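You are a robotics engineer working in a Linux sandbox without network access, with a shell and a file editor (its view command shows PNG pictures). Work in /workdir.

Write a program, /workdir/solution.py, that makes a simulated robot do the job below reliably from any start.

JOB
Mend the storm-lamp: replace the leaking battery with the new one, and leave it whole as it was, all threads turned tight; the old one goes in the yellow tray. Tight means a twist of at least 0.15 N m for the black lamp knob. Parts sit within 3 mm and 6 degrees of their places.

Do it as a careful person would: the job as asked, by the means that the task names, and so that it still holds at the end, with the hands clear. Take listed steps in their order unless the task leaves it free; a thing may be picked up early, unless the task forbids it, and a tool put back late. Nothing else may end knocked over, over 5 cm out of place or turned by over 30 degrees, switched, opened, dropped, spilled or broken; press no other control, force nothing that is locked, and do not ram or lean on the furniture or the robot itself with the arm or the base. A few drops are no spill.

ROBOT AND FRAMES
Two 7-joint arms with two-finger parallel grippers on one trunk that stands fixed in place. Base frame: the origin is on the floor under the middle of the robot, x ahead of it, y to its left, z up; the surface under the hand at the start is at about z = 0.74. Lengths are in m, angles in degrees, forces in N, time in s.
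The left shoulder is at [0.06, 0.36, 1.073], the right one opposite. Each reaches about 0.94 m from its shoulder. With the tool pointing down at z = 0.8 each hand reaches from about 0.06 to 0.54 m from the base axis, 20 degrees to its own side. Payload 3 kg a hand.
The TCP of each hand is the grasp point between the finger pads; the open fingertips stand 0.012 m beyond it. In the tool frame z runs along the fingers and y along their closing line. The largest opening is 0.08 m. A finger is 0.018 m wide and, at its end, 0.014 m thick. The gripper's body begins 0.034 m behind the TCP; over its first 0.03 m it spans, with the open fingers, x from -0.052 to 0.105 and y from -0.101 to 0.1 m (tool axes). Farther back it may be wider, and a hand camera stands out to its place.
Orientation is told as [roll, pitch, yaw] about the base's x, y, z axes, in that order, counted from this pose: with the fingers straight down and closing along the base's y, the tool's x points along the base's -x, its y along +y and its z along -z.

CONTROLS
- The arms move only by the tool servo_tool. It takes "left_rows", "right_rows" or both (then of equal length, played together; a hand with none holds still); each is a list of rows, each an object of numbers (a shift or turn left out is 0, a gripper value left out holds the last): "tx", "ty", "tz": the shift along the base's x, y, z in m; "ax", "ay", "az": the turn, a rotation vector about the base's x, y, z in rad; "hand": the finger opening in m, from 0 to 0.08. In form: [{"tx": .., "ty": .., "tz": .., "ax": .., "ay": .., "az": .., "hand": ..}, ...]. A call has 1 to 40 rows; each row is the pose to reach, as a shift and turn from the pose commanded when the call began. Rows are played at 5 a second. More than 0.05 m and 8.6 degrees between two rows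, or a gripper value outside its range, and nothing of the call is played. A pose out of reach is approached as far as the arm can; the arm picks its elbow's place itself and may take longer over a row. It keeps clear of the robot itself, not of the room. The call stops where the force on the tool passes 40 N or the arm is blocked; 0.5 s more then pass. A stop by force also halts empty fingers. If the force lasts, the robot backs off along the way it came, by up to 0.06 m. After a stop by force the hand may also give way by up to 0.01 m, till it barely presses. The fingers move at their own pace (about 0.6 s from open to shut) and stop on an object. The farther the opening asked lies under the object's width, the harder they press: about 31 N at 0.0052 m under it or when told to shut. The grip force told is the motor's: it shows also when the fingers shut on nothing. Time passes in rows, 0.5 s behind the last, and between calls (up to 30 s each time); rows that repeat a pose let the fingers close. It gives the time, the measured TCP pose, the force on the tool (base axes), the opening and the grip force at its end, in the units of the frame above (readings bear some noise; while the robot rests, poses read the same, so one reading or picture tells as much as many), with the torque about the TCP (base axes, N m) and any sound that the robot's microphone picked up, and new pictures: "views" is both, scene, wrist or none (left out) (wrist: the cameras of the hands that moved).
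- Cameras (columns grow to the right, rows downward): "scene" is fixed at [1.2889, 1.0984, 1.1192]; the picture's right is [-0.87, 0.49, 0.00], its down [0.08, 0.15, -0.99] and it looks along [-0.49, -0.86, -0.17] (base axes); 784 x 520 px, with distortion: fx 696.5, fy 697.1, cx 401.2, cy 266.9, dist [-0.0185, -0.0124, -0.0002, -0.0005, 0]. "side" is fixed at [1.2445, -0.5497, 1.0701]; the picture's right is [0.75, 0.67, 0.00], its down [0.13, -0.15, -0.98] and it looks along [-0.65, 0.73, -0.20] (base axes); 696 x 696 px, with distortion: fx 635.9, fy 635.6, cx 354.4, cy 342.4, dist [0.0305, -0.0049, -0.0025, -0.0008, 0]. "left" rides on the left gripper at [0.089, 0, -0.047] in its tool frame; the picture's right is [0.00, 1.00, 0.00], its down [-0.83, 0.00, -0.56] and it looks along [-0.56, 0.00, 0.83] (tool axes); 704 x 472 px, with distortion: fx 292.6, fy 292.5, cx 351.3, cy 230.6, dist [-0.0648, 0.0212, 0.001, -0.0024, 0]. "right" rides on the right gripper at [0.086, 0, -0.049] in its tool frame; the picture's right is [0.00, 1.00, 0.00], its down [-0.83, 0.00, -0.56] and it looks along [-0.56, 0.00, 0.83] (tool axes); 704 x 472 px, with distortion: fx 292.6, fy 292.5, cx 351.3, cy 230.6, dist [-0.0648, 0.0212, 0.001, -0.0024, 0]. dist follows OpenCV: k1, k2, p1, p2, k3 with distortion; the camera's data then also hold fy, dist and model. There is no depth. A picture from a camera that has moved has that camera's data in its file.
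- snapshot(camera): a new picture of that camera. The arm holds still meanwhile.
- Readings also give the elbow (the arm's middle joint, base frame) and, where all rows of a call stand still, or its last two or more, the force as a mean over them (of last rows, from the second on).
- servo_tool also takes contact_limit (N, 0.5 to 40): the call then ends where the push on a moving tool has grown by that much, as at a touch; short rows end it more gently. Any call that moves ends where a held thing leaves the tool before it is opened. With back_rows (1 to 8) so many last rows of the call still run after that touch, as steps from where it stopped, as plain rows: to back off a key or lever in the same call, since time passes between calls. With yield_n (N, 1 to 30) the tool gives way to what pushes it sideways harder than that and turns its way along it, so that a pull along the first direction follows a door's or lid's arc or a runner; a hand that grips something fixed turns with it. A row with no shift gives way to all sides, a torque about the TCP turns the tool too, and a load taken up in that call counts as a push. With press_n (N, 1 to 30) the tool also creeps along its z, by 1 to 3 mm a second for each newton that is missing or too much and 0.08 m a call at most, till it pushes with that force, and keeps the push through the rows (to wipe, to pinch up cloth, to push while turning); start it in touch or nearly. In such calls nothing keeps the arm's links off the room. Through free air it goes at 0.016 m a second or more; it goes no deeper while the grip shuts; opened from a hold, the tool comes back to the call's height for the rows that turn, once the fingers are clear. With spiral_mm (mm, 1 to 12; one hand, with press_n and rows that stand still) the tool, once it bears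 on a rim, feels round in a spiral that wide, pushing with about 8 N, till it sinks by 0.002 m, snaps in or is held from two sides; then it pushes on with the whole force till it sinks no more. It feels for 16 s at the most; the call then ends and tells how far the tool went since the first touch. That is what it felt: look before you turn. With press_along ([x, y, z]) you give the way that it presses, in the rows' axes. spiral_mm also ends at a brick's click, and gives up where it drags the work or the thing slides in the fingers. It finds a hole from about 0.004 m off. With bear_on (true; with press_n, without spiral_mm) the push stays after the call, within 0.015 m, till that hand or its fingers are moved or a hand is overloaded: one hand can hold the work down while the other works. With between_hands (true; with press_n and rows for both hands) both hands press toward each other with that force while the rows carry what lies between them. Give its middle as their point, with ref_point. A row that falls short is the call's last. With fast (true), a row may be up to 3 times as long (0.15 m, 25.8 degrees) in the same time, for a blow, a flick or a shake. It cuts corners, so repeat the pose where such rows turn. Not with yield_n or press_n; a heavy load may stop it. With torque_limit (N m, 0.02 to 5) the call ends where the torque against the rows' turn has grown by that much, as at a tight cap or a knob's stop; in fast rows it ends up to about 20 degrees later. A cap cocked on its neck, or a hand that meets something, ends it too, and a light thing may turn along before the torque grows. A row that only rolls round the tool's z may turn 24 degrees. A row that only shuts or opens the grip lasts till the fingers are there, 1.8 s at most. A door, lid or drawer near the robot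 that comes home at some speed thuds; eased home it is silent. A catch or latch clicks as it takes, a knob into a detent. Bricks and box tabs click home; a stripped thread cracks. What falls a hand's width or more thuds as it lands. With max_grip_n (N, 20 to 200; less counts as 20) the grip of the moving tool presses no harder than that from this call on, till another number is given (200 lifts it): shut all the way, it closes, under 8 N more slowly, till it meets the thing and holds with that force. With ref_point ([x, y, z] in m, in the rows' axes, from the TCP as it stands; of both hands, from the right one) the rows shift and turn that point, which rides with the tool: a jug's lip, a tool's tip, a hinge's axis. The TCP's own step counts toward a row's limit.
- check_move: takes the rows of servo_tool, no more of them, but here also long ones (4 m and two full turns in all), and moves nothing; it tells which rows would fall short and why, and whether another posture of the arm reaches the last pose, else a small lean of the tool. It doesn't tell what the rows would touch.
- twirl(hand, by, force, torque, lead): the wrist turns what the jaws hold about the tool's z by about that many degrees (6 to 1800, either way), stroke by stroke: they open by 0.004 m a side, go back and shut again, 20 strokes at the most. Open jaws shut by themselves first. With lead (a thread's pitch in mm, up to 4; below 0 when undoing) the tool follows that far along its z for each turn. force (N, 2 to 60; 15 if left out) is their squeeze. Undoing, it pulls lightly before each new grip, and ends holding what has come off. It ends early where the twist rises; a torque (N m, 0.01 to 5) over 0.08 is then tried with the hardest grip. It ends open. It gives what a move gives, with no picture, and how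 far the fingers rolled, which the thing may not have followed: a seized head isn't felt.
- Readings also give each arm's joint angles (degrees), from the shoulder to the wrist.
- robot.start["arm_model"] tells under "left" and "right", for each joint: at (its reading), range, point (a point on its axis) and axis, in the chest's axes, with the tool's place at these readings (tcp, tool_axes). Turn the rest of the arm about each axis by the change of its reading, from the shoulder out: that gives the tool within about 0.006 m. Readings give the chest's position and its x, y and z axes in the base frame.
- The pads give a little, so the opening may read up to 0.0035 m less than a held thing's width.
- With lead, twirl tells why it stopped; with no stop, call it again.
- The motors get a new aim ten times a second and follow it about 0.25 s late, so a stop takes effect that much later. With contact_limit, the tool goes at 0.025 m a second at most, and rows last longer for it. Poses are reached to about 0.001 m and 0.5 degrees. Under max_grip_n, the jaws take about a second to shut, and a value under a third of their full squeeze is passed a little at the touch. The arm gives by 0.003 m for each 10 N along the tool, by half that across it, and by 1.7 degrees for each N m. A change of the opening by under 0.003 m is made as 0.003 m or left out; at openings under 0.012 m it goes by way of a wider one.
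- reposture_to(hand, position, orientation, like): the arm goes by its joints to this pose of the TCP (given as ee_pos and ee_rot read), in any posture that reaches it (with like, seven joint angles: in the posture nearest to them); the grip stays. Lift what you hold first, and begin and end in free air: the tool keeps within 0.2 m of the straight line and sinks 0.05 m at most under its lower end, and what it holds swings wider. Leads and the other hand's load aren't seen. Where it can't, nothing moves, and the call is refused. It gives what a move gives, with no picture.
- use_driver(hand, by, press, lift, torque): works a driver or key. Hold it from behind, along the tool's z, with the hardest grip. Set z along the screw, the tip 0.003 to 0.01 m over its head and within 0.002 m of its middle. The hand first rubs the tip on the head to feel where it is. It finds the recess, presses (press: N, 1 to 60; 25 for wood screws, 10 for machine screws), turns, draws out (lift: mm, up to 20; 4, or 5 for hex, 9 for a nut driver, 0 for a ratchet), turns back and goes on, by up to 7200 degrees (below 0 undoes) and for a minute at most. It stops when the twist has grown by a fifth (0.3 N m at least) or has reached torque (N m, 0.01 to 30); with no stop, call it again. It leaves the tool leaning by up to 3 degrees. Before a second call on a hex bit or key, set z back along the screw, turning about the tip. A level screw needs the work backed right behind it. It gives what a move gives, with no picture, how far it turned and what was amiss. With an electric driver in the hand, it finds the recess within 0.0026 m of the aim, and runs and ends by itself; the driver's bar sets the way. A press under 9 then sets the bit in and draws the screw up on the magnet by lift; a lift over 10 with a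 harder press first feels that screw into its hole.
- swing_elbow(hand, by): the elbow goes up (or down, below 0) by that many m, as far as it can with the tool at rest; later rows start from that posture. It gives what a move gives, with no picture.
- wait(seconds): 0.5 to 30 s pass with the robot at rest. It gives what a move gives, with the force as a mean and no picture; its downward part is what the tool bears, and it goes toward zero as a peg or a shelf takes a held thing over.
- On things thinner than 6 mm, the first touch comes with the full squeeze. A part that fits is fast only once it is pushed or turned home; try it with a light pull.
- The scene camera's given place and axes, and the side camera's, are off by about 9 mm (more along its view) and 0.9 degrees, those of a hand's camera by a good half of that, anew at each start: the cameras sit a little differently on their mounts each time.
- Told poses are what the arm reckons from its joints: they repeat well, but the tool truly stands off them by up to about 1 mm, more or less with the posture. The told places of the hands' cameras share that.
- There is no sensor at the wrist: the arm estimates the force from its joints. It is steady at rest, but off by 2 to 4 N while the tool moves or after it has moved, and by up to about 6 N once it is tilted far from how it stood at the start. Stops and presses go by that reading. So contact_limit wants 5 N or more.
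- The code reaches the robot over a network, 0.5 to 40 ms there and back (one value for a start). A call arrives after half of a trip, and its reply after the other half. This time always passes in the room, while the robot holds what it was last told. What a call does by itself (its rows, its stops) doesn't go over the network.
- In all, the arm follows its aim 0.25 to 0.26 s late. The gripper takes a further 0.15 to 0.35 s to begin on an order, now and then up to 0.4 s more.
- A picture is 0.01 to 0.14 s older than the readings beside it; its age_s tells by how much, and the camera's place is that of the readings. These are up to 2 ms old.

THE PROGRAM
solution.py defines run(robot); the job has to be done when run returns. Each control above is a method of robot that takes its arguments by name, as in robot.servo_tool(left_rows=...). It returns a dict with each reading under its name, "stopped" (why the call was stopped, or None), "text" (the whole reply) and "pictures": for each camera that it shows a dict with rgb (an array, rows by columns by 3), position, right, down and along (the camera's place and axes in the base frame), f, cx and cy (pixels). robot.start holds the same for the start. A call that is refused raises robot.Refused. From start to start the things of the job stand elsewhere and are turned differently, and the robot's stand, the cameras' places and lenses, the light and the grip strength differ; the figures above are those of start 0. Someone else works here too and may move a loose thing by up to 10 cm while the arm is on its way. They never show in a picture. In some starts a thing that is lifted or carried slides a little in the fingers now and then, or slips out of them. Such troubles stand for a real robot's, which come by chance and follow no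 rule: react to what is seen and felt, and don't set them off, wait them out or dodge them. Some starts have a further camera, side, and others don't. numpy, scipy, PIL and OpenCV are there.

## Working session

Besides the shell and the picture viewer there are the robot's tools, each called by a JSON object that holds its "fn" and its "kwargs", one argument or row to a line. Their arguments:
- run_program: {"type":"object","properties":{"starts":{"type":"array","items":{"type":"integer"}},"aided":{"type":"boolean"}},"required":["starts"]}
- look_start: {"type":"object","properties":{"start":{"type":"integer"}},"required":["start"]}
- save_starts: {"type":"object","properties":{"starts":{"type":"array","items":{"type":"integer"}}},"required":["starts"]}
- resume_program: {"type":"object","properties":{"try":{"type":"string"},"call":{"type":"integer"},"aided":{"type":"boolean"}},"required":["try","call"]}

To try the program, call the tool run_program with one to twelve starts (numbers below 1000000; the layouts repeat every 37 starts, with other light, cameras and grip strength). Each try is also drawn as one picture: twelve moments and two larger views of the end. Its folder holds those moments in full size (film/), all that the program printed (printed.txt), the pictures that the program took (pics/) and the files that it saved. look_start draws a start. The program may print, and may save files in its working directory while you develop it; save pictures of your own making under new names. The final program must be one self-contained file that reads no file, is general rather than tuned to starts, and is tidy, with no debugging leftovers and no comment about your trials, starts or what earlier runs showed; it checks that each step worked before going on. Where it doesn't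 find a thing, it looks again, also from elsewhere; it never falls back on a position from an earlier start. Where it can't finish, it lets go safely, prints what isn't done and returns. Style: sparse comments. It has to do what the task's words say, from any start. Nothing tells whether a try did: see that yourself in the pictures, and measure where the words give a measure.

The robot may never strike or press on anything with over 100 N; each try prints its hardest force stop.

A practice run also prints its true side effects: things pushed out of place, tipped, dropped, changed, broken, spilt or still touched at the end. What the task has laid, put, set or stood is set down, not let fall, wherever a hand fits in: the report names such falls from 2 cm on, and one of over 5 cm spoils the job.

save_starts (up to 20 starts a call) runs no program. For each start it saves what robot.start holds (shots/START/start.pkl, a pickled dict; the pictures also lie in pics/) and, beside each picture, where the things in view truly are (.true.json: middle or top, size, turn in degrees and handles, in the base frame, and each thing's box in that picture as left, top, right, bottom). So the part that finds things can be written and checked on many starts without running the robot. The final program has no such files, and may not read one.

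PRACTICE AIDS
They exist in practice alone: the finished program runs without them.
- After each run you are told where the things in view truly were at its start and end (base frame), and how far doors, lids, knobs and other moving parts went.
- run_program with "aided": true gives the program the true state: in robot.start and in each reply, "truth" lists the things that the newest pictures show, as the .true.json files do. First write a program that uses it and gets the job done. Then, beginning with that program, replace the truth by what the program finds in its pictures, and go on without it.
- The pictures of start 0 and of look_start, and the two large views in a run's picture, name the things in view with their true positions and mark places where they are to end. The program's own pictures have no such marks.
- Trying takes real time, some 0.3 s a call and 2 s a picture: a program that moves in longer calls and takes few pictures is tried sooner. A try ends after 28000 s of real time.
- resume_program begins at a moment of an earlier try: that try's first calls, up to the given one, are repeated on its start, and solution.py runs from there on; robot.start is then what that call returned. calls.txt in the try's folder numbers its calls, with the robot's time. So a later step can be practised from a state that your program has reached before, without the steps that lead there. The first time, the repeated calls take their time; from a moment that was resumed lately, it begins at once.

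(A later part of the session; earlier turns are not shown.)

```bash
cd /workdir && cat src/30_arm.py
```

```text
# ---------------------------------------------------------------- arms

UPPER_ARM = np.array([0.0825, 0, 0.316])
FOREARM = np.array([-0.0825, 0, 0.384])
WRIST = np.array([-0.088, 0, 0.207])
LIMITS = np.array([[-164, 164], [-99, 99], [-164, 164], [28, 170], [-164, 164], [-33, 155], [-209, 119]], float)

FINGER_ROOM = 0.022
REST_ANGLE = 35

# Collision spheres (x, y, z, radius): on the upper arm, at the elbow, on the forearm, at the wrist, on the hand.
LINK_SPHERES = [np.array(s, float) for s in (
    [(0, 0, 0.2, 0.065), (0.03, 0, 0.26, 0.07)],
    [(0, -0.055, 0, 0.062), (0, 0.055, 0, 0.062), (-0.045, 0, 0.04, 0.07)],
    [(0, 0, -0.3, 0.065), (0, 0, -0.25, 0.063), (0, 0, -0.2, 0.056), (0, 0.03, -0.15, 0.054),
     (0, 0.055, -0.1, 0.054), (0, 0.07, -0.05, 0.056), (0, 0.073, 0, 0.06), (0, 0, 0, 0.058)],
    [(-0.045, 0, 0, 0.055), (-0.088, 0, -0.02, 0.055), (-0.088, 0, 0.04, 0.05), (-0.088, 0, 0.08, 0.058)])]
HAND_SPHERES = np.array(
    [(0, y, z, 0.028) for y in (-0.076, -0.04, 0, 0.04, 0.076) for z in (-0.06, -0.082)]
    + [(0.096, 0, -0.065, 0.019), (0.06, 0, -0.08, 0.012), (-0.038, 0, -0.063, 0.022), (-0.038, 0, -0.085, 0.022)])


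class Kinematics:
    def __init__(self, side, chest):
        left = side == "left"
        self.shoulder = np.asarray(chest) + [0.06, 0.36 if left else -0.36, 0]
        self.signs = np.array([-1, 1, -1, 1, -1, 1, -1.0]) if left else np.ones(7)
        self.mirror = np.array([1, -1 if left else 1, 1])

    def chain(self, q):
        """The links' orientations, and the places of elbow, wrist and TCP."""
        q = q * self.signs
        F = list(itertools.accumulate((rot(axis, q[..., i]) for i, axis in enumerate("zyzyzyz")), np.matmul))
        elbow = self.shoulder + F[2] @ UPPER_ARM
        wrist = elbow + F[3] @ FOREARM
        return F, elbow, wrist, wrist + F[5] @ WRIST

    def solve(self, T, step=5.0):
        """All postures that reach T, sampled along the last joint."""
        q7 = np.arange(LIMITS[6, 0] + 6, LIMITS[6, 1] - 5, step) * self.signs[6]
        R6 = T[:3, :3] @ rot("z", -q7)
        v = T[:3, 3] - R6 @ WRIST - self.shoulder
        bend = (np.sum(v * v, -1) - UPPER_ARM @ UPPER_ARM - FOREARM @ FOREARM) / (2 * norm(UPPER_ARM) * norm(FOREARM))
        q4 = np.degrees(np.arccos(np.clip(bend, -1, 1)) + np.arctan2(UPPER_ARM[0], UPPER_ARM[2])
                        - np.arctan2(FOREARM[0], FOREARM[2]))
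        v4 = FOREARM + rot("y", -q4) @ UPPER_ARM
        v6 = np.einsum("nji,nj->ni", R6, v)
        ratio = v4[:, 2] / np.hypot(v6[:, 0], v6[:, 2])
        found = []
        for branch in (1, -1):
            q6 = np.degrees(branch * np.arccos(np.clip(ratio, -1, 1)) - np.arctan2(v6[:, 0], v6[:, 2]))
            q6 = (q6 + 90) % 360 - 90
            v5 = np.einsum("nij,nj->ni", rot("y", q6), v6)
            q5 = wrap(np.degrees(np.arctan2(v4[:, 1], v4[:, 0]) - np.arctan2(v5[:, 1], v5[:, 0])))
            M = R6 @ rot("y", -q6) @ rot("z", -q5) @ rot("y", -q4)
            flip = np.where(M[:, 0, 2] >= 0, 1.0, -1.0)
            q1 = np.degrees(np.arctan2(flip * M[:, 1, 2], flip * M[:, 0, 2]))
            q2 = flip * np.degrees(np.arccos(np.clip(M[:, 2, 2], -1, 1)))
            q3 = np.degrees(np.arctan2(flip * M[:, 2, 1], -flip * M[:, 2, 0]))
            q = np.stack([q1, q2, q3, q4, q5, q6, q7], -1) * self.signs
            found.append(q[(bend < 1) & (abs(ratio) < 1) & (self.slack(q) > 5)])
        return np.concatenate(found)

    def follow(self, q, T):
        """Where the servo, which moves the joints as little as it can, takes postures q; and which get there."""
        for _ in range(3):
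            F, elbow, wrist, tcp = self.chain(q)
            axes = np.stack([F[i][..., 1 if i % 2 else 2] for i in range(7)], 1) * self.signs[:, None]
            pivots = np.stack([self.shoulder + 0 * tcp] * 3 + [elbow, wrist, wrist, tcp], 1)
            J = np.concatenate([np.cross(axes, tcp[:, None] - pivots), axes], -1)
            miss = np.hstack([T[:3, 3] - tcp, rotvec(T[:3, :3] @ F[6].swapaxes(1, 2))])
            q = q + np.degrees(J @ np.linalg.solve(J.swapaxes(1, 2) @ J + 1e-6 * np.eye(6), miss[..., None]))[..., 0]
        return q, norm(miss) < 0.002

    @staticmethod
    def slack(q):
        return np.minimum(q - LIMITS[:, 0], LIMITS[:, 1] - q).min(-1)

    def spheres(self, q):
        F, elbow, wrist, _ = self.chain(q)
        links = zip((self.shoulder, elbow, wrist, wrist), F[2:6], LINK_SPHERES)
        centres = [np.expand_dims(origin, -2) + (s[:, :3] * self.mirror) @ R.swapaxes(-1, -2) for origin, R, s in links]
        return np.concatenate(centres, -2), np.concatenate(LINK_SPHERES)[:, 3]


class Arm:
    LEAST_GAP = 0.004

    def __init__(self, robot, side, world):
        self.robot, self.side, self.world = robot, side, world
        self.kin = Kinematics(side, robot.start["chest position"])
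        self.outward = 1 if side == "left" else -1
        self.home = pose((self.kin.shoulder * [1, 1, 0] + rot("z", REST_ANGLE * self.outward) @ (0.35, 0, 1.22)), tool(0))
        self.ease = min(self.kin.solve(self.home), key=lambda q: abs(q[2]) + abs(q[4]))
        self.mount, self.doubt = np.eye(4), 0.006
        self.held, self.touching = None, False
        self.read(robot.start)

    def read(self, reply):
        R = Rotation.from_euler("xyz", reply[self.side + "_ee_rot"], degrees=True).as_matrix() @ DOWN
        self.pose = pose(reply[self.side + "_ee_pos"], R)
        self.q = np.array(reply[self.side + "_joint angles"], float)
        self.opening = reply[self.side + "_opening"]
        self.force = np.array(reply[self.side + "_force"])
        self.torque = np.array(reply[self.side + "_wrist_torque"])
        if self.held:
            self.held.pose = self.pose @ self.in_hand
            if self.opening < 0.55 * self.held_width:
                body, self.held = self.held, None
                raise Dropped(self, body)
        return reply["stopped"]

    # ---- clearance

    def hand_spheres(self, opening=None, load=True):
        half = (self.opening if opening is None else opening) / 2
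        fingers = [(0, side * (half + y), z, r) for side in (1, -1)
                   for y, z, r in ((0.007, 0.002, 0.011), (0.012, -0.018, 0.016))]
        spheres = np.vstack([HAND_SPHERES, fingers])
        if self.held and load:
            skin = apply(self.in_hand, self.held.shape.skin)
            spheres = np.vstack([spheres, np.column_stack([skin, np.full(len(skin), 0.003)])])
        return spheres

    def distance(self, points, skip=()):
        """Distance to the things, and to the room that the other arm takes up at rest."""
        out, aside, z = np.moveaxis((points * self.kin.mirror - self.kin.shoulder * [1, -1, 0] * self.kin.mirror)
                                    @ rot("z", REST_ANGLE), -1, 0)
        other = extrude(-aside - 0.13, np.minimum(out - 0.13, np.maximum(out - 0.47, 1.17 - z)))
        return np.minimum(other, self.world.distance(points, (*skip, self.held.name) if self.held else skip))

    def hand_gap(self, T, skip=(), opening=None):
        """The hand's clearance at T; at work, with things to skip, it need only stay off the table."""
        spheres = self.hand_spheres(opening, load=not skip)
        centres = apply(T, spheres[:, :3])
        if np.min(centres[:, 2] - spheres[:, 3]) < TABLE + 0.002:
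            return 0.0
        return np.min(self.distance(centres, skip) - spheres[:, 3])

    def link_gap(self, q):
        centres, radii = self.kin.spheres(q)
        return np.min(self.distance(centres) - radii, -1) - 0.005

    def risk(self, q, hand_gap, least=LEAST_GAP):
        """How poor postures q are: near things, near a joint's limit or with a low elbow."""
        gap = np.minimum(self.link_gap(q), hand_gap)
        slack = self.kin.slack(q)
        cost = (np.exp(-np.maximum(gap, -0.05) / 0.012) + 0.6 * np.exp(-np.maximum(slack, 0) / 7)
                + 6 * np.maximum(1.3 - self.kin.chain(q)[1][..., 2], 0) ** 2)
        return np.where((gap > least) & (slack > 4), cost, np.inf)

    def rate(self, line, skip=(), opening=None, step=5.0):
        """The postures at line[0], and for each its worst risk as the servo runs along the line."""
        start = q = self.kin.solve(line[0], step)
        if not len(q) or not len(self.kin.solve(line[-1], step)) or self.hand_gap(line[-1], skip, opening) < self.LEAST_GAP:
            return q[:0], np.zeros(0)
        worst = self.risk(q, self.hand_gap(line[0], opening=opening))
        for A, B in zip(line, line[1:]):
            for T in between(A, B, 0.05, 30):
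                fine = np.isfinite(worst)
                start, q, worst = start[fine], q[fine], worst[fine]
                if len(q):
                    q, reached = self.kin.follow(q, T)
                    worst = np.maximum(worst, np.where(reached, self.risk(q, self.hand_gap(T, skip, opening)), np.inf))
        fine = np.isfinite(worst)
        return start[fine], worst[fine]

    def cost(self, line, skip=(), opening=None):
        return self.rate(line, skip, opening, 10.0)[1].min(initial=np.inf)

    # ---- moves through free air

    def corridors(self, goal):
        """Candidate tool paths to the goal, the plainest first."""
        start, shortest = self.pose, wrap(heading(goal) - heading(self.pose))
        top = max(start[2, 3], goal[2, 3])
        across = unit(np.cross(UP, goal[:3, 3] - start[:3, 3] + 1e-6))
        detours = itertools.product((0, 0.03, 0.07, 0.12, 0.18, 0.25, 0.32), (0, 0.05, 0.12), (0, 0.12, -0.12))
        for extra, rise, pull, swerve in sorted((0.3 * (d[0] + 1.5 * d[1] + abs(d[2])), *d) for d in detours):
            if rise and top + rise > 1.25:
                continue
            a, b = (shifted(T, (top + rise - T[2, 3]) * UP + swerve * across
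                            + pull * unit((self.kin.shoulder - T[:3, 3]) * [1, 1, 0])) for T in (start, goal))
            for turn in (turn for turn in shortest + np.array([0, 360, -360]) if abs(turn) < 420):
                yield between(start, a, 0.035, 12) + between(a, b, 0.035, 12, turn) + between(b, goal, 0.035, 12), extra

    def thread(self, path, ends, end_risk, least):
        """The cheapest run of postures along a tool path that ends in one of the given postures."""
        gaps = []
        for T in path[:-1]:
            gaps.append(self.hand_gap(T))
            if gaps[-1] <= least:
                return np.inf, None
        layers, total, worst = [(self.q[None], None)], np.zeros(1), np.zeros(1)
        for i, T in enumerate(path):
            last = i == len(path) - 1
            q = ends if last else self.kin.solve(T)
            if not len(q):
                return np.inf, None
            risk = end_risk if last else self.risk(q, gaps[i], least)
            before = layers[-1][0]
            jump = (np.abs(q[:, None] - before) * [0.15, 1, 0.15, 1, 0.7, 1, 1]).max(-1)
            jump += 200 * norm(self.kin.chain(q)[1][:, None] - self.kin.chain(before)[1])
            cost = total + np.where(jump < 45, (jump / 60) ** 2, np.inf)
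            link = cost.argmin(1)
            total, worst = cost.min(1) + risk * (12 if last else 1), np.maximum(worst[link], risk)
            if not np.isfinite(total).any():
                return np.inf, None
            layers.append((q, link))
        index = total.argmin()
        score, postures = worst[index], []
        for q, link in layers[:0:-1]:
            postures.insert(0, q[index])
            index = link[index]
        return score, postures

    def swing(self, goal):
        """For a straight move of the joints: its clearance, and whether the tool keeps near a straight way too."""
        t = np.linspace(0, 1, 3 + int(np.abs(goal - self.q).max() / 2))[:, None]
        q = self.q + t * (goal - self.q)
        F, _, _, tcp = self.kin.chain(q)
        spheres = self.hand_spheres()
        centres = tcp[:, None] + spheres[:, :3] @ F[6].swapaxes(1, 2)
        sway = norm(F[6][:, 2] - (F[6][0, 2] + t * (F[6][-1, 2] - F[6][0, 2]))).max()
        stray = norm(tcp - (tcp[0] + t * (tcp[-1] - tcp[0]))).max()
        return (min(np.min(self.distance(centres) - spheres[:, 3]), self.link_gap(q).min()),
                stray < 0.04 and (sway < 0.1 or not self.held))

    def unwind(self):
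        """Leave a posture from which no corridor leads on, by the joints alone, for a plain one high up."""
        places = (self.home[:3, 3], np.r_[self.pose[:2, 3], 1.1], (0.6, 0.1 * self.outward, 1.15))
        goals = np.vstack([self.kin.solve(pose(p, tool(yaw)), 30) for p in places for yaw in range(0, 360, 60)])
        goals = goals[self.risk(goals, 1.0) < 0.3]
        goal = max(goals, key=lambda q: min(self.swing(q)[0], 0.03) - 1e-5 * norm(q - self.q))
        if self.swing(goal)[0] > self.LEAST_GAP:
            for q in np.linspace(self.q, goal, 2 + int(np.abs(goal - self.q).max() / 25))[1:]:
                F, _, _, tcp = self.kin.chain(q)
                self.reposture(pose(tcp, F[6]), q)

    def route(self, goal, ends, end_risk):
        """The best run of poses and postures to the goal with their clearances, if there is one."""
        gap_now = min(self.hand_gap(self.pose), self.link_gap(self.q))
        good = max(end_risk.min(), np.exp(-max(gap_now, 0) / 0.012)) + 0.12
        best, route = np.inf, None
        for tried, (path, extra) in enumerate(self.corridors(goal)):
            score, postures = self.thread(path, ends, end_risk, min(self.LEAST_GAP, gap_now - 0.003))
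            if score + extra < best:
                gaps = [min(self.hand_gap(T), self.link_gap(q)) for T, q in zip(path, postures)]
                best, route = score + extra, (path, postures, [gap_now] + gaps)
            if best < good + extra + 0.005 * tried:
                break
        return route

    def travel(self, line, skip=(), opening=None):
        """Go to line[0], in a posture from which the servo can run along the rest of the line."""
        ends, end_risk = self.rate(line, skip, opening)
        if not len(ends):
            raise Trouble(f"the {self.side} arm can't reach {line[-1][:3, 3].round(2)}")
        route = self.route(line[0], ends, end_risk)
        if route is None:
            self.unwind()
            route = self.route(line[0], ends, end_risk)
        if route is None:
            raise Trouble(f"the {self.side} arm finds no clear way to {line[0][:3, 3].round(2)}")
        path, postures, gaps = route
        done = 0
        while done < len(path):
            for reach in range(len(path), done, -1):
                gap, straight = self.swing(postures[reach - 1])
                if straight and gap > min(0.035, min(gaps[done:reach + 1]) - 0.004):
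                    break
            self.reposture(path[reach - 1], postures[reach - 1])
            done = reach

    def reposture(self, T, q):
        angles = Rotation.from_matrix(T[:3, :3] @ DOWN).as_euler("xyz", degrees=True)
        try:
            stopped = self.read(self.robot.reposture_to(hand=self.side, position=T[:3, 3].tolist(),
                                                        orientation=angles.tolist(), like=q.tolist()))
        except self.robot.Refused:
            stopped = self.glide(T)
        if apart(self.pose, T) > 0.012:
            raise Trouble(f"the {self.side} arm was held up on its way ({stopped})")

    def rest(self):
        if apart(self.pose, self.home) > 0.02:
            self.travel([self.home])
        if np.abs(self.q - self.ease).max() > 20:
            self.reposture(self.home, self.ease)

    def eased(self, T):
        """T, or T leaning away from the shoulder if the arm is much more at ease so."""
        axis = unit(np.cross(T[:3, 3] - self.kin.shoulder, UP))
        options = {lean: pose(T[:3, 3], rotmat(np.radians(lean) * axis) @ T[:3, :3]) for lean in (0, 8, 16, 30)}
        return options[min(options, key=lambda lean: lean / 50 + self.cost([options[lean]]))]

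    # ---- straight moves

    def servo(self, rows, **options):
        return self.read(self.robot.servo_tool(**{self.side + "_rows": rows}, **options))

    def glide(self, target, step=0.025, **options):
        rows = [np.r_[T[:3, 3] - self.pose[:3, 3], rotvec(T[:3, :3] @ self.pose[:3, :3].T)]
                for T in between(self.pose, target, max(step, apart(self.pose, target) / 39), 8)]
        return self.servo([dict(zip(("tx", "ty", "tz", "ax", "ay", "az"), row.tolist())) for row in rows], **options)

    def feel_way(self, target, step=0.005, limit=8):
        """Go straight to the target unless something is in the way; tell whether it got there."""
        for _ in range(3):
            start, way, before = self.pose, unit(target[:3, 3] - self.pose[:3, 3]), self.force
            stopped = self.glide(target, step, contact_limit=limit)
            self.touching = bool(stopped) and (before - self.force) @ way > limit / 2
            if self.touching or apart(self.pose, target) < 0.002 or apart(start, self.pose) < 0.001:
                break
        return apart(self.pose, target) < 0.002

    def roll(self, degrees, step=20, **options):
        """Turn about the vertical; tell why it stopped, if it did."""
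        calls = int(np.ceil(abs(degrees) / min(170, 38 * step)))
        for _ in range(calls):
            angles = np.linspace(0, degrees / calls, 1 + int(np.ceil(abs(degrees) / calls / step)))[1:].tolist()
            stopped = self.servo([{"az": a * np.pi / 180} for a in angles], **options)
            if stopped:
                return stopped
        return None

    def set_fingers(self, opening, **options):
        self.servo([{"hand": float(np.clip(opening, 0, 0.08))}] * 2, **options)

    def grasp(self, width, force=200):
        """Shut the fingers; tell whether they hold something of that width."""
        self.set_fingers(0, max_grip_n=force)
        return abs(self.opening - width) < 0.004

    def hold(self, body, grip):
        self.held, self.in_hand, self.held_width = body, inverse(grip), self.opening

    def release(self):
        self.held = None
        self.set_fingers(self.opening + FINGER_ROOM)

    def look(self):
        return View(self.robot.snapshot(camera=self.side)["pictures"][self.side], self)
```

```bash
cd /workdir && cat src/40_vision.py src/50_scene.py
```

```text
# ---------------------------------------------------------------- vision

def ramp(value, low, high):
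    return np.clip((value - low) / (high - low), 0, 1)


def likeness(rgb, colour, light):
    """How well colours fit a thing's colour, from 0 to 1; light is the table's brightness."""
    r, g, b = np.moveaxis(rgb, -1, 0)
    total = r + g + b + 0.04
    hue = (g - b) / np.maximum(r - b, 1e-3)
    if colour == "red":
        return ramp((r - g) / total, 0.09, 0.16) * ramp(hue, 0.36, 0.24)
    if colour == "blue":
        return ramp((b - r) / total, 0.1, 0.2)
    if colour == "yellow":
        return ramp((g - b) / total, 0.14, 0.22) * ramp(hue, 0.58, 0.68)
    if colour == "wood":
        return ramp((r - b) / total, 0.09, 0.14) * ramp((r - b) / total, 0.36, 0.3) * ramp(hue, 0.4, 0.5)
    if colour == "dark":
        return ramp(total / (3 * light), 0.62, 0.45) * ramp(np.ptp(rgb, axis=-1) / total, 0.2, 0.12)
    return np.ones_like(r)


MOUNT_SPREAD = np.array([0.004, 0.004, 0.009, 0.008, 0.008, 0.008])
FINGER = [ConvexHull(p).equations for p in (
    block(0.009, 0.007, -0.009, 0.012, y=0.007),
    np.vstack([block(0.009, 0.005, -0.009, -0.004, y=0.011), block(0.011, 0.009, -0.04, -0.034, y=0.024)]))]


class View:
    """A picture from a hand's camera."""

    def __init__(self, picture, arm):
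        self.arm, self.tool, self.opening = arm, arm.pose, arm.opening
        self.rgb = cv2.GaussianBlur(np.asarray(picture["rgb"], np.float32) / 255, (0, 0), 0.6)
        self.told = pose(picture["position"], rotmat(rotvec(np.array([picture[k] for k in ("right", "down", "along")]).T)))
        self.focal = np.array([picture["f"], picture.get("fy", picture["f"])])
        self.centre = np.array([picture["cx"], picture["cy"]])
        self.lens = picture.get("dist", [0] * 5)
        self.light = np.percentile(self.rgb[::8, ::8].mean(-1), 75)

    @property
    def camera(self):
        return self.told @ self.arm.mount

    def project(self, points):
        """Pixels of the points, and which of them lie in the picture."""
        c = apply(inverse(self.camera), points)
        x, y = np.moveaxis(np.clip(c[..., :2] / np.maximum(c[..., 2:], 1e-6), -2, 2), -1, 0)
        k1, k2, p1, p2, k3 = self.lens
        r2 = x * x + y * y
        gain = 1 + r2 * (k1 + r2 * (k2 + r2 * k3))
        uv = np.stack([x * gain + 2 * p1 * x * y + p2 * (r2 + 2 * x * x),
                       y * gain + 2 * p2 * x * y + p1 * (r2 + 2 * y * y)], -1) * self.focal + self.centre
        size = np.array(self.rgb.shape[1::-1])
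        return uv, (c[..., 2] > 0.02) & (r2 < 2.6) & np.all((uv > 4) & (uv < size - 5), -1)

    def sample(self, uv, image=None):
        image = self.rgb if image is None else image
        return cv2.remap(image, uv.astype(np.float32), None, cv2.INTER_LINEAR, borderMode=cv2.BORDER_REPLICATE)

    def clear(self, points, bodies, own=None):
        """Which points neither the fingers nor the bodies hide."""
        eye = self.camera[:3, 3]
        hidden = np.zeros(points.shape[:-1], bool)
        in_tool, eye_in_tool = apply(inverse(self.tool), points), apply(inverse(self.tool), eye)
        for side, planes in itertools.product((1, -1), FINGER):
            p, e = (v * [1, side, 1] - [0, self.opening / 2, 0] for v in (in_tool, eye_in_tool))
            hidden |= blocked(planes, p, e, self.arm.doubt)
        for body in bodies:
            if body is not own or body.name != "globe":
                for planes in body.shape.planes:
                    hidden |= blocked(planes, body.local(points), body.local(eye), -0.0004 if body is own else 0.0007)
        return ~hidden

    def unobstructed(self, plane, scene):
        """For a level grid: where the line of sight runs down to the table without meeting anything known."""
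        eye, coarse = self.camera[:3, 3], plane[1::3, 1::3]
        ends = eye + (coarse - eye) * (eye[2] - TABLE) / np.maximum(eye[2] - coarse[..., 2:], 0.01)
        clear = np.pad(self.clear(ends, scene).repeat(3, 0).repeat(3, 1), (0, 1), mode="edge")
        return clear[:plane.shape[0], :plane.shape[1]] & self.project(plane)[1]

    def flatten(self, plane, colour, scene):
        """The picture, or its likeness to a colour, laid on a level grid; and where that is in plain sight."""
        image = 0.3 * likeness(self.rgb, colour, self.light) if colour else self.rgb
        blur = 0.5 * norm(plane[1, 0] - plane[0, 0]) * self.focal[0] / max(self.camera[2, 3] - plane[0, 0, 2], 0.08)
        flat = self.sample(self.project(plane)[0], cv2.GaussianBlur(image.astype(np.float32), (0, 0), blur))
        return np.atleast_3d(flat), self.unobstructed(plane, scene)

    def edges(self, body, others, reach):
        """For the body's visible edge points: their place, and the picture's edges within reach pixels across them."""
        eye = self.camera[:3, 3]
        points, along, inner = body.shape.outline(body.local(eye), 5 * norm(eye - body.pose[:3, 3]) / self.focal[0])
        points, along, inner = apply(body.pose, points), along @ body.pose[:3, :3].T, apply(body.pose, inner)
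        uv, inside = self.project(points)
        keep = inside & self.clear(points, [body] + others, body)
        if not keep.any():
            return None
        points, along, inner, uv = points[keep], along[keep], inner[keep], uv[keep]
        tangent = unit(self.project(points + 1e-4 * along)[0] - uv)
        normal = tangent[:, ::-1] * [1, -1]
        normal *= np.sign(np.sum(normal * (uv - self.project(points + 0.02 * (inner - points))[0]), -1) + 1e-12)[:, None]
        steps = np.arange(-reach - 4, reach + 5)
        line = uv[:, None] + steps[:, None] * normal[:, None]
        colours = np.mean([self.sample(line + k * tangent[:, None]) for k in (-1.6, 0, 1.6)], 0)
        slope = norm(colours[:, 2:] - colours[:, :-2]) / 2
        before, here, after = slope[:, 2:-4], slope[:, 3:-3], slope[:, 4:-2]
        place = steps[4:-4] + 0.5 * (before - after) / np.minimum(before - 2 * here + after, -1e-6)
        fits = likeness(colours, body.shape.colour, self.light)[:, 1:-7]
        fits[norm(body.local(points)[:, :2]) < body.shape.core] = 1
        weight = ((here > before) & (here >= after)) * here ** 2 / (here ** 2 + 0.02 ** 2) * (0.25 + 0.75 * fits)
        c = apply(inverse(self.camera), points)
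        pull = np.column_stack([normal, -np.sum(normal * c[:, :2], -1) / c[:, 2]]) * self.focal[0] / c[:, 2:]
        return points, c, pull, np.clip(place, -reach - 1, reach + 1), weight


def twist(vector, about=np.zeros(3)):
    R = rotmat(vector[3:])
    return pose(about - R @ about + vector[:3], R)


def fit(bodies, views, scene, freedom, reach=14, axes=np.eye(3), calibrate=False):
    """Move the bodies as one till their edges lie on those in the views; tell how many points match, and their share.

    freedom: how far they may shift (m) along the axes and turn (degrees) about them.
    calibrate: also correct the mount of the views' camera.
    """
    arm = views[0].arm
    spread = np.r_[freedom[:3], np.radians(freedom[3:]), MOUNT_SPREAD * calibrate]
    total = np.r_[np.zeros(6), arm.mount[:3, 3], rotvec(arm.mount[:3, :3])] / np.where(spread > 0, spread, np.inf)
    scene = [b for b in scene if b.name not in [own.name for own in bodies]] + bodies
    match = np.zeros(0)
    for span in sorted({reach, max(reach * 2 // 3, 3), max(reach // 3, 3), 3}, reverse=True) + [2]:
        middle = apply(bodies[0].pose, bodies[0].shape.height / 2 * UP)
        rows = []
        for view, body in itertools.product(views, bodies):
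            found = view.edges(body, [b for b in scene if b is not body], span)
            if found:
                points, c, pull, place, weight = found
                world_pull = pull @ view.camera[:3, :3].T
                rows.append((np.hstack([world_pull @ axes, np.cross(points - middle, world_pull) @ axes,
                                        -pull, -np.cross(c, pull)]) * spread, place, weight))
        if not rows:
            return 0.0, 0.0
        J, place, weight = (np.vstack(column) for column in zip(*rows))
        step = np.zeros(12)
        for width in np.geomspace(max(span / 2, 1), max(span / 4, 0.8), 8):
            vote = weight * np.exp(-0.5 * ((place - (J @ step)[:, None]) / width) ** 2)
            match = vote.sum(1)
            aim = (vote * place).sum(1) / np.maximum(match, 1e-9)
            trust = match / (match + 0.25) / (1.5 + 0.5 * width) ** 2
            step = np.linalg.solve(J.T @ (J * trust[:, None]) + np.eye(12), J.T @ (trust * aim) - total)
        total += step
        move = step * spread
        for body in bodies:
            body.pose = twist(np.r_[axes @ move[:3], axes @ move[3:6]], middle) @ body.pose
        arm.mount = arm.mount @ twist(move[6:])
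    match = np.minimum(match / 0.6, 1)
    return match.sum(), match.mean()


def level_grid(low, high, cell, z):
    xs, ys = (np.arange(a, b + cell / 2, cell) for a, b in zip(low, high))
    return np.stack(np.meshgrid(xs, ys, [z], indexing="ij"), -1)[:, :, 0]


def candidates(name, views, scene, low, high, cell, foot=TABLE, count=4):
    """Likely upright poses of a thing between two corners, from its level edges and red spots in flattened views."""
    shape = SHAPES[name]
    pad = int(shape.radius / cell) + 2
    grid = level_grid(np.subtract(low, pad * cell), np.add(high, pad * cell), cell, foot)
    points, along, _ = shape.outline(10 * UP, 1.5 * cell)
    template = []
    for z in shape.marks:
        field = 0
        for view in views:
            flat, seen = view.flatten(grid + z * UP, shape.colour, scene)
            slope = np.gradient(flat, axis=0) + 1j * np.gradient(flat, axis=1)
            field = field + seen * (slope ** 2).sum(-1) / ((abs(slope) ** 2).sum(-1) + 0.025 ** 2)
        field = ndimage.gaussian_filter(field, 0.8)
        template += [(p, -field * (t[0] - 1j * t[1]) ** 2, 2) for p, t in zip(points, along)
                     if abs(p[2] - z) < 1e-4 and abs(t[2]) < 0.01]
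    for p in np.array(shape.spots):
        reds = [view.flatten(grid + p[2] * UP, "red", scene) for view in views]
        template.append((p, 20 * ndimage.gaussian_filter(sum(flat[..., 0] * seen for flat, seen in reds), 0.8), 0))
    yaws = [0] if shape.rims else np.arange(0, 360 if shape.spots else 180, np.clip(90 * cell / shape.radius, 3, 12))
    scores = np.zeros((len(yaws), grid.shape[0] - 2 * pad, grid.shape[1] - 2 * pad))
    for (score, yaw), (p, field, folds) in itertools.product(zip(scores, yaws), template):
        i, j = pad + np.round((rot("z", yaw) @ p)[:2] / cell).astype(int)
        score += (field[i:i + score.shape[0], j:j + score.shape[1]] * np.exp(-1j * folds * np.radians(yaw))).real
    peaks = np.argwhere((scores == ndimage.maximum_filter(scores, 5, mode=("wrap", "nearest", "nearest"))) & (scores > 0))
    peaks = peaks[np.argsort(-scores[tuple(peaks.T)])[:count]]
    return [pose(grid[i + pad, j + pad], rot("z", yaws[k])) for k, i, j in peaks]


VOLTAGE_PRINT = [[(-3.8, -4.3), (-3.8, 4.1), (-8.5, -2), (-2.3, -2)], [(2, 4.1), (5, -4.3), (8.2, 4.1)]]


def print_match(battery, view):
    """How well the "4 V" on a battery's top matches, if it reads along the battery's x."""
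    cell = 0.0005
    top = apply(battery.pose, level_grid((-0.013, -0.009), (0.013, 0.009), cell, battery.shape.height))
    uv, inside = view.project(top)
    if not np.all(inside & view.clear(top, [])):
        return 0.0
    strokes = np.zeros((43, 27), np.float32)
    for line in VOLTAGE_PRINT:
        cv2.polylines(strokes, [np.round(np.array(line)[:, ::-1] / 1000 / cell + [13, 21]).astype(np.int32)], False, 1, 2)
    strokes = cv2.GaussianBlur(strokes, (0, 0), 1.3)
    return cv2.matchTemplate(view.sample(uv)[..., 0].copy(), strokes, cv2.TM_CCOEFF_NORMED).max()


def plainness(view, scene):
    """For each pixel, whether it has the colour of the bare table."""
    grid = level_grid((0.5, -0.5), (1.0, 0.5), 0.01, TABLE)
    usual = np.median(view.sample(view.project(grid)[0])[view.unobstructed(grid, scene)], 0)
    relative = cv2.GaussianBlur(view.rgb, (0, 0), 1) / usual
    level = relative.mean(-1)
    return ((np.ptp(relative, axis=-1) < 0.17 * level + 0.03) & (level > 0.42)).astype(np.uint8)


def map_table(world, views):
    """Find where the table is bare, and carve out the heaps of whatever else lies on it."""
    scene = list(world.bodies.values())
    grid = level_grid(world.LOW, world.HIGH, world.CELL, TABLE)
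    masks = [plainness(view, scene) for view in views]

    def votes(z, grow):
        seen = np.array([view.unobstructed(grid + z * UP, scene) for view in views])
        plain = [view.sample(view.project(grid + z * UP)[0], cv2.erode(mask, np.ones((grow, grow), np.uint8)))
                 for view, mask in zip(views, masks)]
        return seen.sum(0), (seen * plain).sum(0)

    seen, plain = votes(0, 1)
    patches = ndimage.label(ndimage.binary_opening((plain >= 2) & (plain >= 0.6 * seen), iterations=2))[0]
    bare = patches == np.argmax(np.bincount(patches.ravel())[1:]) + 1
    top = cv2.fillConvexPoly(np.zeros(bare.shape, np.uint8), cv2.convexHull(np.argwhere(bare)[:, ::-1].astype(np.int32)), 1)
    known = np.min([body.distance(grid) for body in scene], 0) < 0.02
    layers = [ndimage.binary_erosion(top, iterations=2) & (seen >= 2) & (plain <= 0.2 * seen) & ~known]
    for z in np.arange(1, 30) * world.CELL:
        seen, plain = votes(z, 3) if layers[-1].any() else (0, 0)
        layers.append(ndimage.binary_opening(layers[-1] & (seen >= 1) & (plain == 0)))
    world.room = (ndimage.distance_transform_edt(bare) - 0.5) * world.CELL
    world.heaps = (ndimage.distance_transform_edt(~np.stack(layers, -1)) - 1) * world.CELL if layers[1].any() else None
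    world.floor = TABLE


# ---------------------------------------------------------------- keeping track of things

FIXED = (0, 0, 0, 0, 0, 0)
SLIDING = (0.01, 0.01, 0, 0, 0, 0)
TURNING = (0.01, 0.01, 0, 0, 0, 5)
ROCKING = (0.01, 0.01, 0.004, 8, 8, 5)
TABLE_AREA = np.array([(0.3, -0.7), (1.15, 0.7)])
SURVEYS = [[((0.66, 0.1, 1.17), -20, 5), ((0.7, 0.42, 1.17), -40, 15), ((0.42, 0.44, 1.2), 0, 0)],
           [((0.5, 0.12, 1.2), 20, 0), ((0.72, 0.25, 1.15), -70, 10), ((0.55, 0.5, 1.2), 30, 10)]]


class Scene(World):
    """The world as the hands' cameras find it. The stack names what sits on the lamp's base, from below."""

    def __init__(self):
        super().__init__()
        self.stack, self.seats = list(SEATS), dict(SEATS)

    @property
    def lamp(self):
        return [self.bodies[name] for name in ["base"] + self.stack]

    def group(self, body):
        """The thing with all that moves along with it."""
        return self.lamp if body.name in ["base"] + self.stack else [body]

    def restack(self):
        for name in self.stack:
            self.bodies[name].pose = self.bodies["base"].pose @ self.seats[name]

    def best_fit(self, group, starts, views, reach, least=0.42):
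        """Fit the group from each start (its first body's pose, a freedom, a weight); keep the best if it is good."""
        scene = self.others(*[body.name for body in group])
        found = []
        for T, freedom, weight in starts:
            copies = [Body(body.name, T @ inverse(group[0].pose) @ body.pose) for body in group]
            count, share = fit(copies, views, scene, freedom, reach)
            found.append((count * share * weight, share, copies))
        score, share, copies = max(found, key=lambda f: f[0], default=(0, 0, None))
        if score < 8 or share < least:
            return False
        for body, copy in zip(group, copies):
            body.pose = copy.pose
        return True

    def locate(self, body, views, area=None):
        """Find a thing in an area, or about where it was; of the lamp, all that is on its base."""
        known = area is None
        group = self.group(body)
        key = max(group, key=lambda b: (b.shape.radius > 0.04, b.pose[2, 3]))
        rise = key.pose[2, 3] - group[0].pose[2, 3]
        area = body.xy + [[-0.13], [0.13]] if known else area
        cell = np.clip(key.shape.radius / 10, 0.002 if known else 0.004, 0.008)
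        found = candidates(key.name, views, self.others(*[b.name for b in group]), *area, cell, TABLE + rise,
                           1 if body.name == "leaflet" else 3)
        poses = [turned(raised(T, -rise), heading(group[0].pose) * bool(key.shape.rims)) for T in found]
        freedom = SLIDING if group[-1].shape.rims else TURNING
        starts = [(T, freedom, 1) for T in poses]
        if known:
            poses.append(group[0].pose)
            starts.append((group[0].pose, SLIDING if group[-1].name == "pocket" else freedom, 1.15))
        if group[0].name == "new battery" and "board" in self.bodies:
            rocked = [pose((0, 0, 0.005), rot(axis, by)) for axis in "xy" for by in (15, -15)]
            for T in poses:
                if self.bodies["board"].distance(T[:3, 3]) < 0.03:
                    T = upright(*T[:2, 3], heading(T))
                    starts += [(raised(T, 0.008), TURNING, 1)] + [(T @ R, ROCKING, 0.85) for R in rocked]
        faint = len(views) > 2 or group[0].name == "globe"
        return self.best_fit(group, starts, views, 14 if known else 8, 0.3 if faint else 0.42)

    def confirm(self, body, view):
        """Whether a thing still stands where it was last seen."""
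        group = self.group(body)
        return self.best_fit(group, [(group[0].pose, (0.001, 0.001, 0, 0, 0, 0), 1)], [view], 8, 0.28)

    def discover(self, name, views):
        """Look for a thing anywhere on the table, and keep it if it is there."""
        fresh = ["base"] + self.stack if name == "base" else [name]
        self.bodies.update({n: Body(n, upright(0, 0) @ self.seats.get(n, pose())) for n in fresh})
        if self.locate(self.bodies[name], views, TABLE_AREA):
            return True
        for n in fresh:
            del self.bodies[n]
        return False

    def survey(self, arms, views, names, needed):
        """Find the named things, if need be from further places."""
        for places in SURVEYS + [None]:
            if len(views) > 2:
                missing = [name for name in names if name not in self.bodies and not self.discover(name, views)]
                if not set(missing) & set(needed):
                    return
                if places is None:
                    raise Trouble(f"the {missing[0]} is not to be seen")
                if places is SURVEYS[0]:
                    continue
            for arm in arms:
                for (x, y, z), yaw, lean in places:
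                    arm.travel([pose((x, y * arm.outward, z), tool(yaw * arm.outward, lean))])
                    views.append(arm.look())
                arm.rest()

    def look_around(self, arm, point):
        """Pictures of a point on the table from up to three sides."""
        views = []
        for side in (0, 120, 240):
            options = [pose(np.r_[point, TABLE + height] + 0.08 * rot("z", side)[:, 0], tool(yaw, 25))
                       for yaw in range(0, 360, 45) for height in (0.2, 0.3)]
            try:
                arm.travel([min(options, key=lambda T: arm.cost([T]))])
                views.append(arm.look())
            except Dropped:
                raise
            except Trouble:
                continue
        return views

    def track(self, arm, body, view):
        """Bring a thing's pose up to date; tell how far it had moved, or infinity if the hand left to find it."""
        before = body.pose
        if self.locate(body, [view]):
            return apart(before, body.pose)
        arm.feel_way(raised(arm.pose, max(TABLE + 0.13 - arm.pose[2, 3], 0.03)))
        views = self.look_around(arm, body.xy)
        if not views or not (self.locate(body, views) or self.locate(body, views, TABLE_AREA)):
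            raise Trouble(f"the {body.name} is not to be seen")
        return np.inf

    def check_hold(self, arm, view):
        """See how the held thing sits in the fingers."""
        body = arm.held
        copy = Body(body.name, body.pose)
        across = arm.pose[:3, 1]
        axes = np.column_stack([np.cross(across, UP), across, UP])
        count, share = fit([copy], [view], self.others(body.name), (0.003, 0.0007, 0.003, 0.7, 3, 0), 14, axes)
        if share > 0.4:
            body.pose, arm.in_hand = copy.pose, inverse(arm.pose) @ copy.pose

    def read_print(self, battery, view):
        """Turn a battery's frame so that its print reads along x, as it does outward in the pocket."""
        other = Body(battery.name, battery.pose @ turned(pose(), 180))
        if print_match(other, view) > max(print_match(battery, view), 0.6):
            battery.pose = other.pose

    def find_pocket(self, view):
        """Find on which side of the rod the old battery stands."""
        base, battery = self.bodies["base"], Body("old battery", self.bodies["base"].pose)
        scores = {}
        for yaw in range(0, 360, 6):
            battery.pose = base.pose @ turned(pose(), yaw) @ POCKET
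            found = view.edges(battery, self.others(), 2)
            scores[yaw] = np.minimum(found[4].sum(1), 1).sum() if found else 0
        likely = sorted(scores, key=scores.get)[-6:]
        if not self.best_fit([battery], [(base.pose @ turned(pose(), yaw) @ POCKET, (0.001, 0.001, 0, 0, 0, 3), 1)
                                         for yaw in likely], [view], 5):
            return False
        seat = turned(pose(), heading(battery.pose) - heading(base.pose)) @ POCKET
        self.seats.update(dict.fromkeys(("pocket", "old battery", "new battery"), seat))
        self.bodies.update({name: Body(name, battery.pose) for name in ("pocket", "old battery")})
        self.stack += ["pocket", "old battery"]
        self.restack()
        return True

    def knob_lift(self, view):
        """Find the lamp anew, and tell how far the knob stands over its seat."""
        knob = self.bodies["knob"]
        if not self.locate(knob, [view]):
            raise Trouble("the lamp is not under the hand")
        fit([knob], [view], self.others(), (0, 0, 0.004, 0, 0, 0), 8)
        lift = knob.pose[2, 3] - TABLE - SEATS["knob"][2, 3]
        self.seats["knob"] = raised(SEATS["knob"], lift)
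        self.restack()
        return lift

    def lamp_rise(self, view, lift):
        """How far the lamp has come along with a lift of the hand."""
        found = []
        for z in (0, lift):
            copies = [Body(body.name, raised(body.pose, z)) for body in self.lamp]
            found.append((fit(copies, [view], self.others(), (0.001, 0.001, 0.003, 0, 0, 0), 6), copies[0].pose[2, 3]))
        return max(found)[1] - TABLE

    def free_spots(self, body, reserved=()):
        """Bare places for a thing, each with a cost for a tight fit and for lying in reserved space."""
        spots = level_grid(self.LOW, self.HIGH, self.CELL, TABLE)[::2, ::2].reshape(-1, 3)
        room = np.min([self.room[::2, ::2].ravel()]
                      + [self.distance(spots + z * UP, ("table", body.name)) for z in (0.004, body.shape.height)], 0)
        room -= body.shape.radius
        spots, cost = spots[room > 0.012], np.exp(-room[room > 0.012] / 0.02)
        if len(reserved):
            cost += 1.5 * np.any(body.shape.distance(reserved[:, :3] - spots[:, None]) < reserved[:, 3], -1)
        return spots, cost
```

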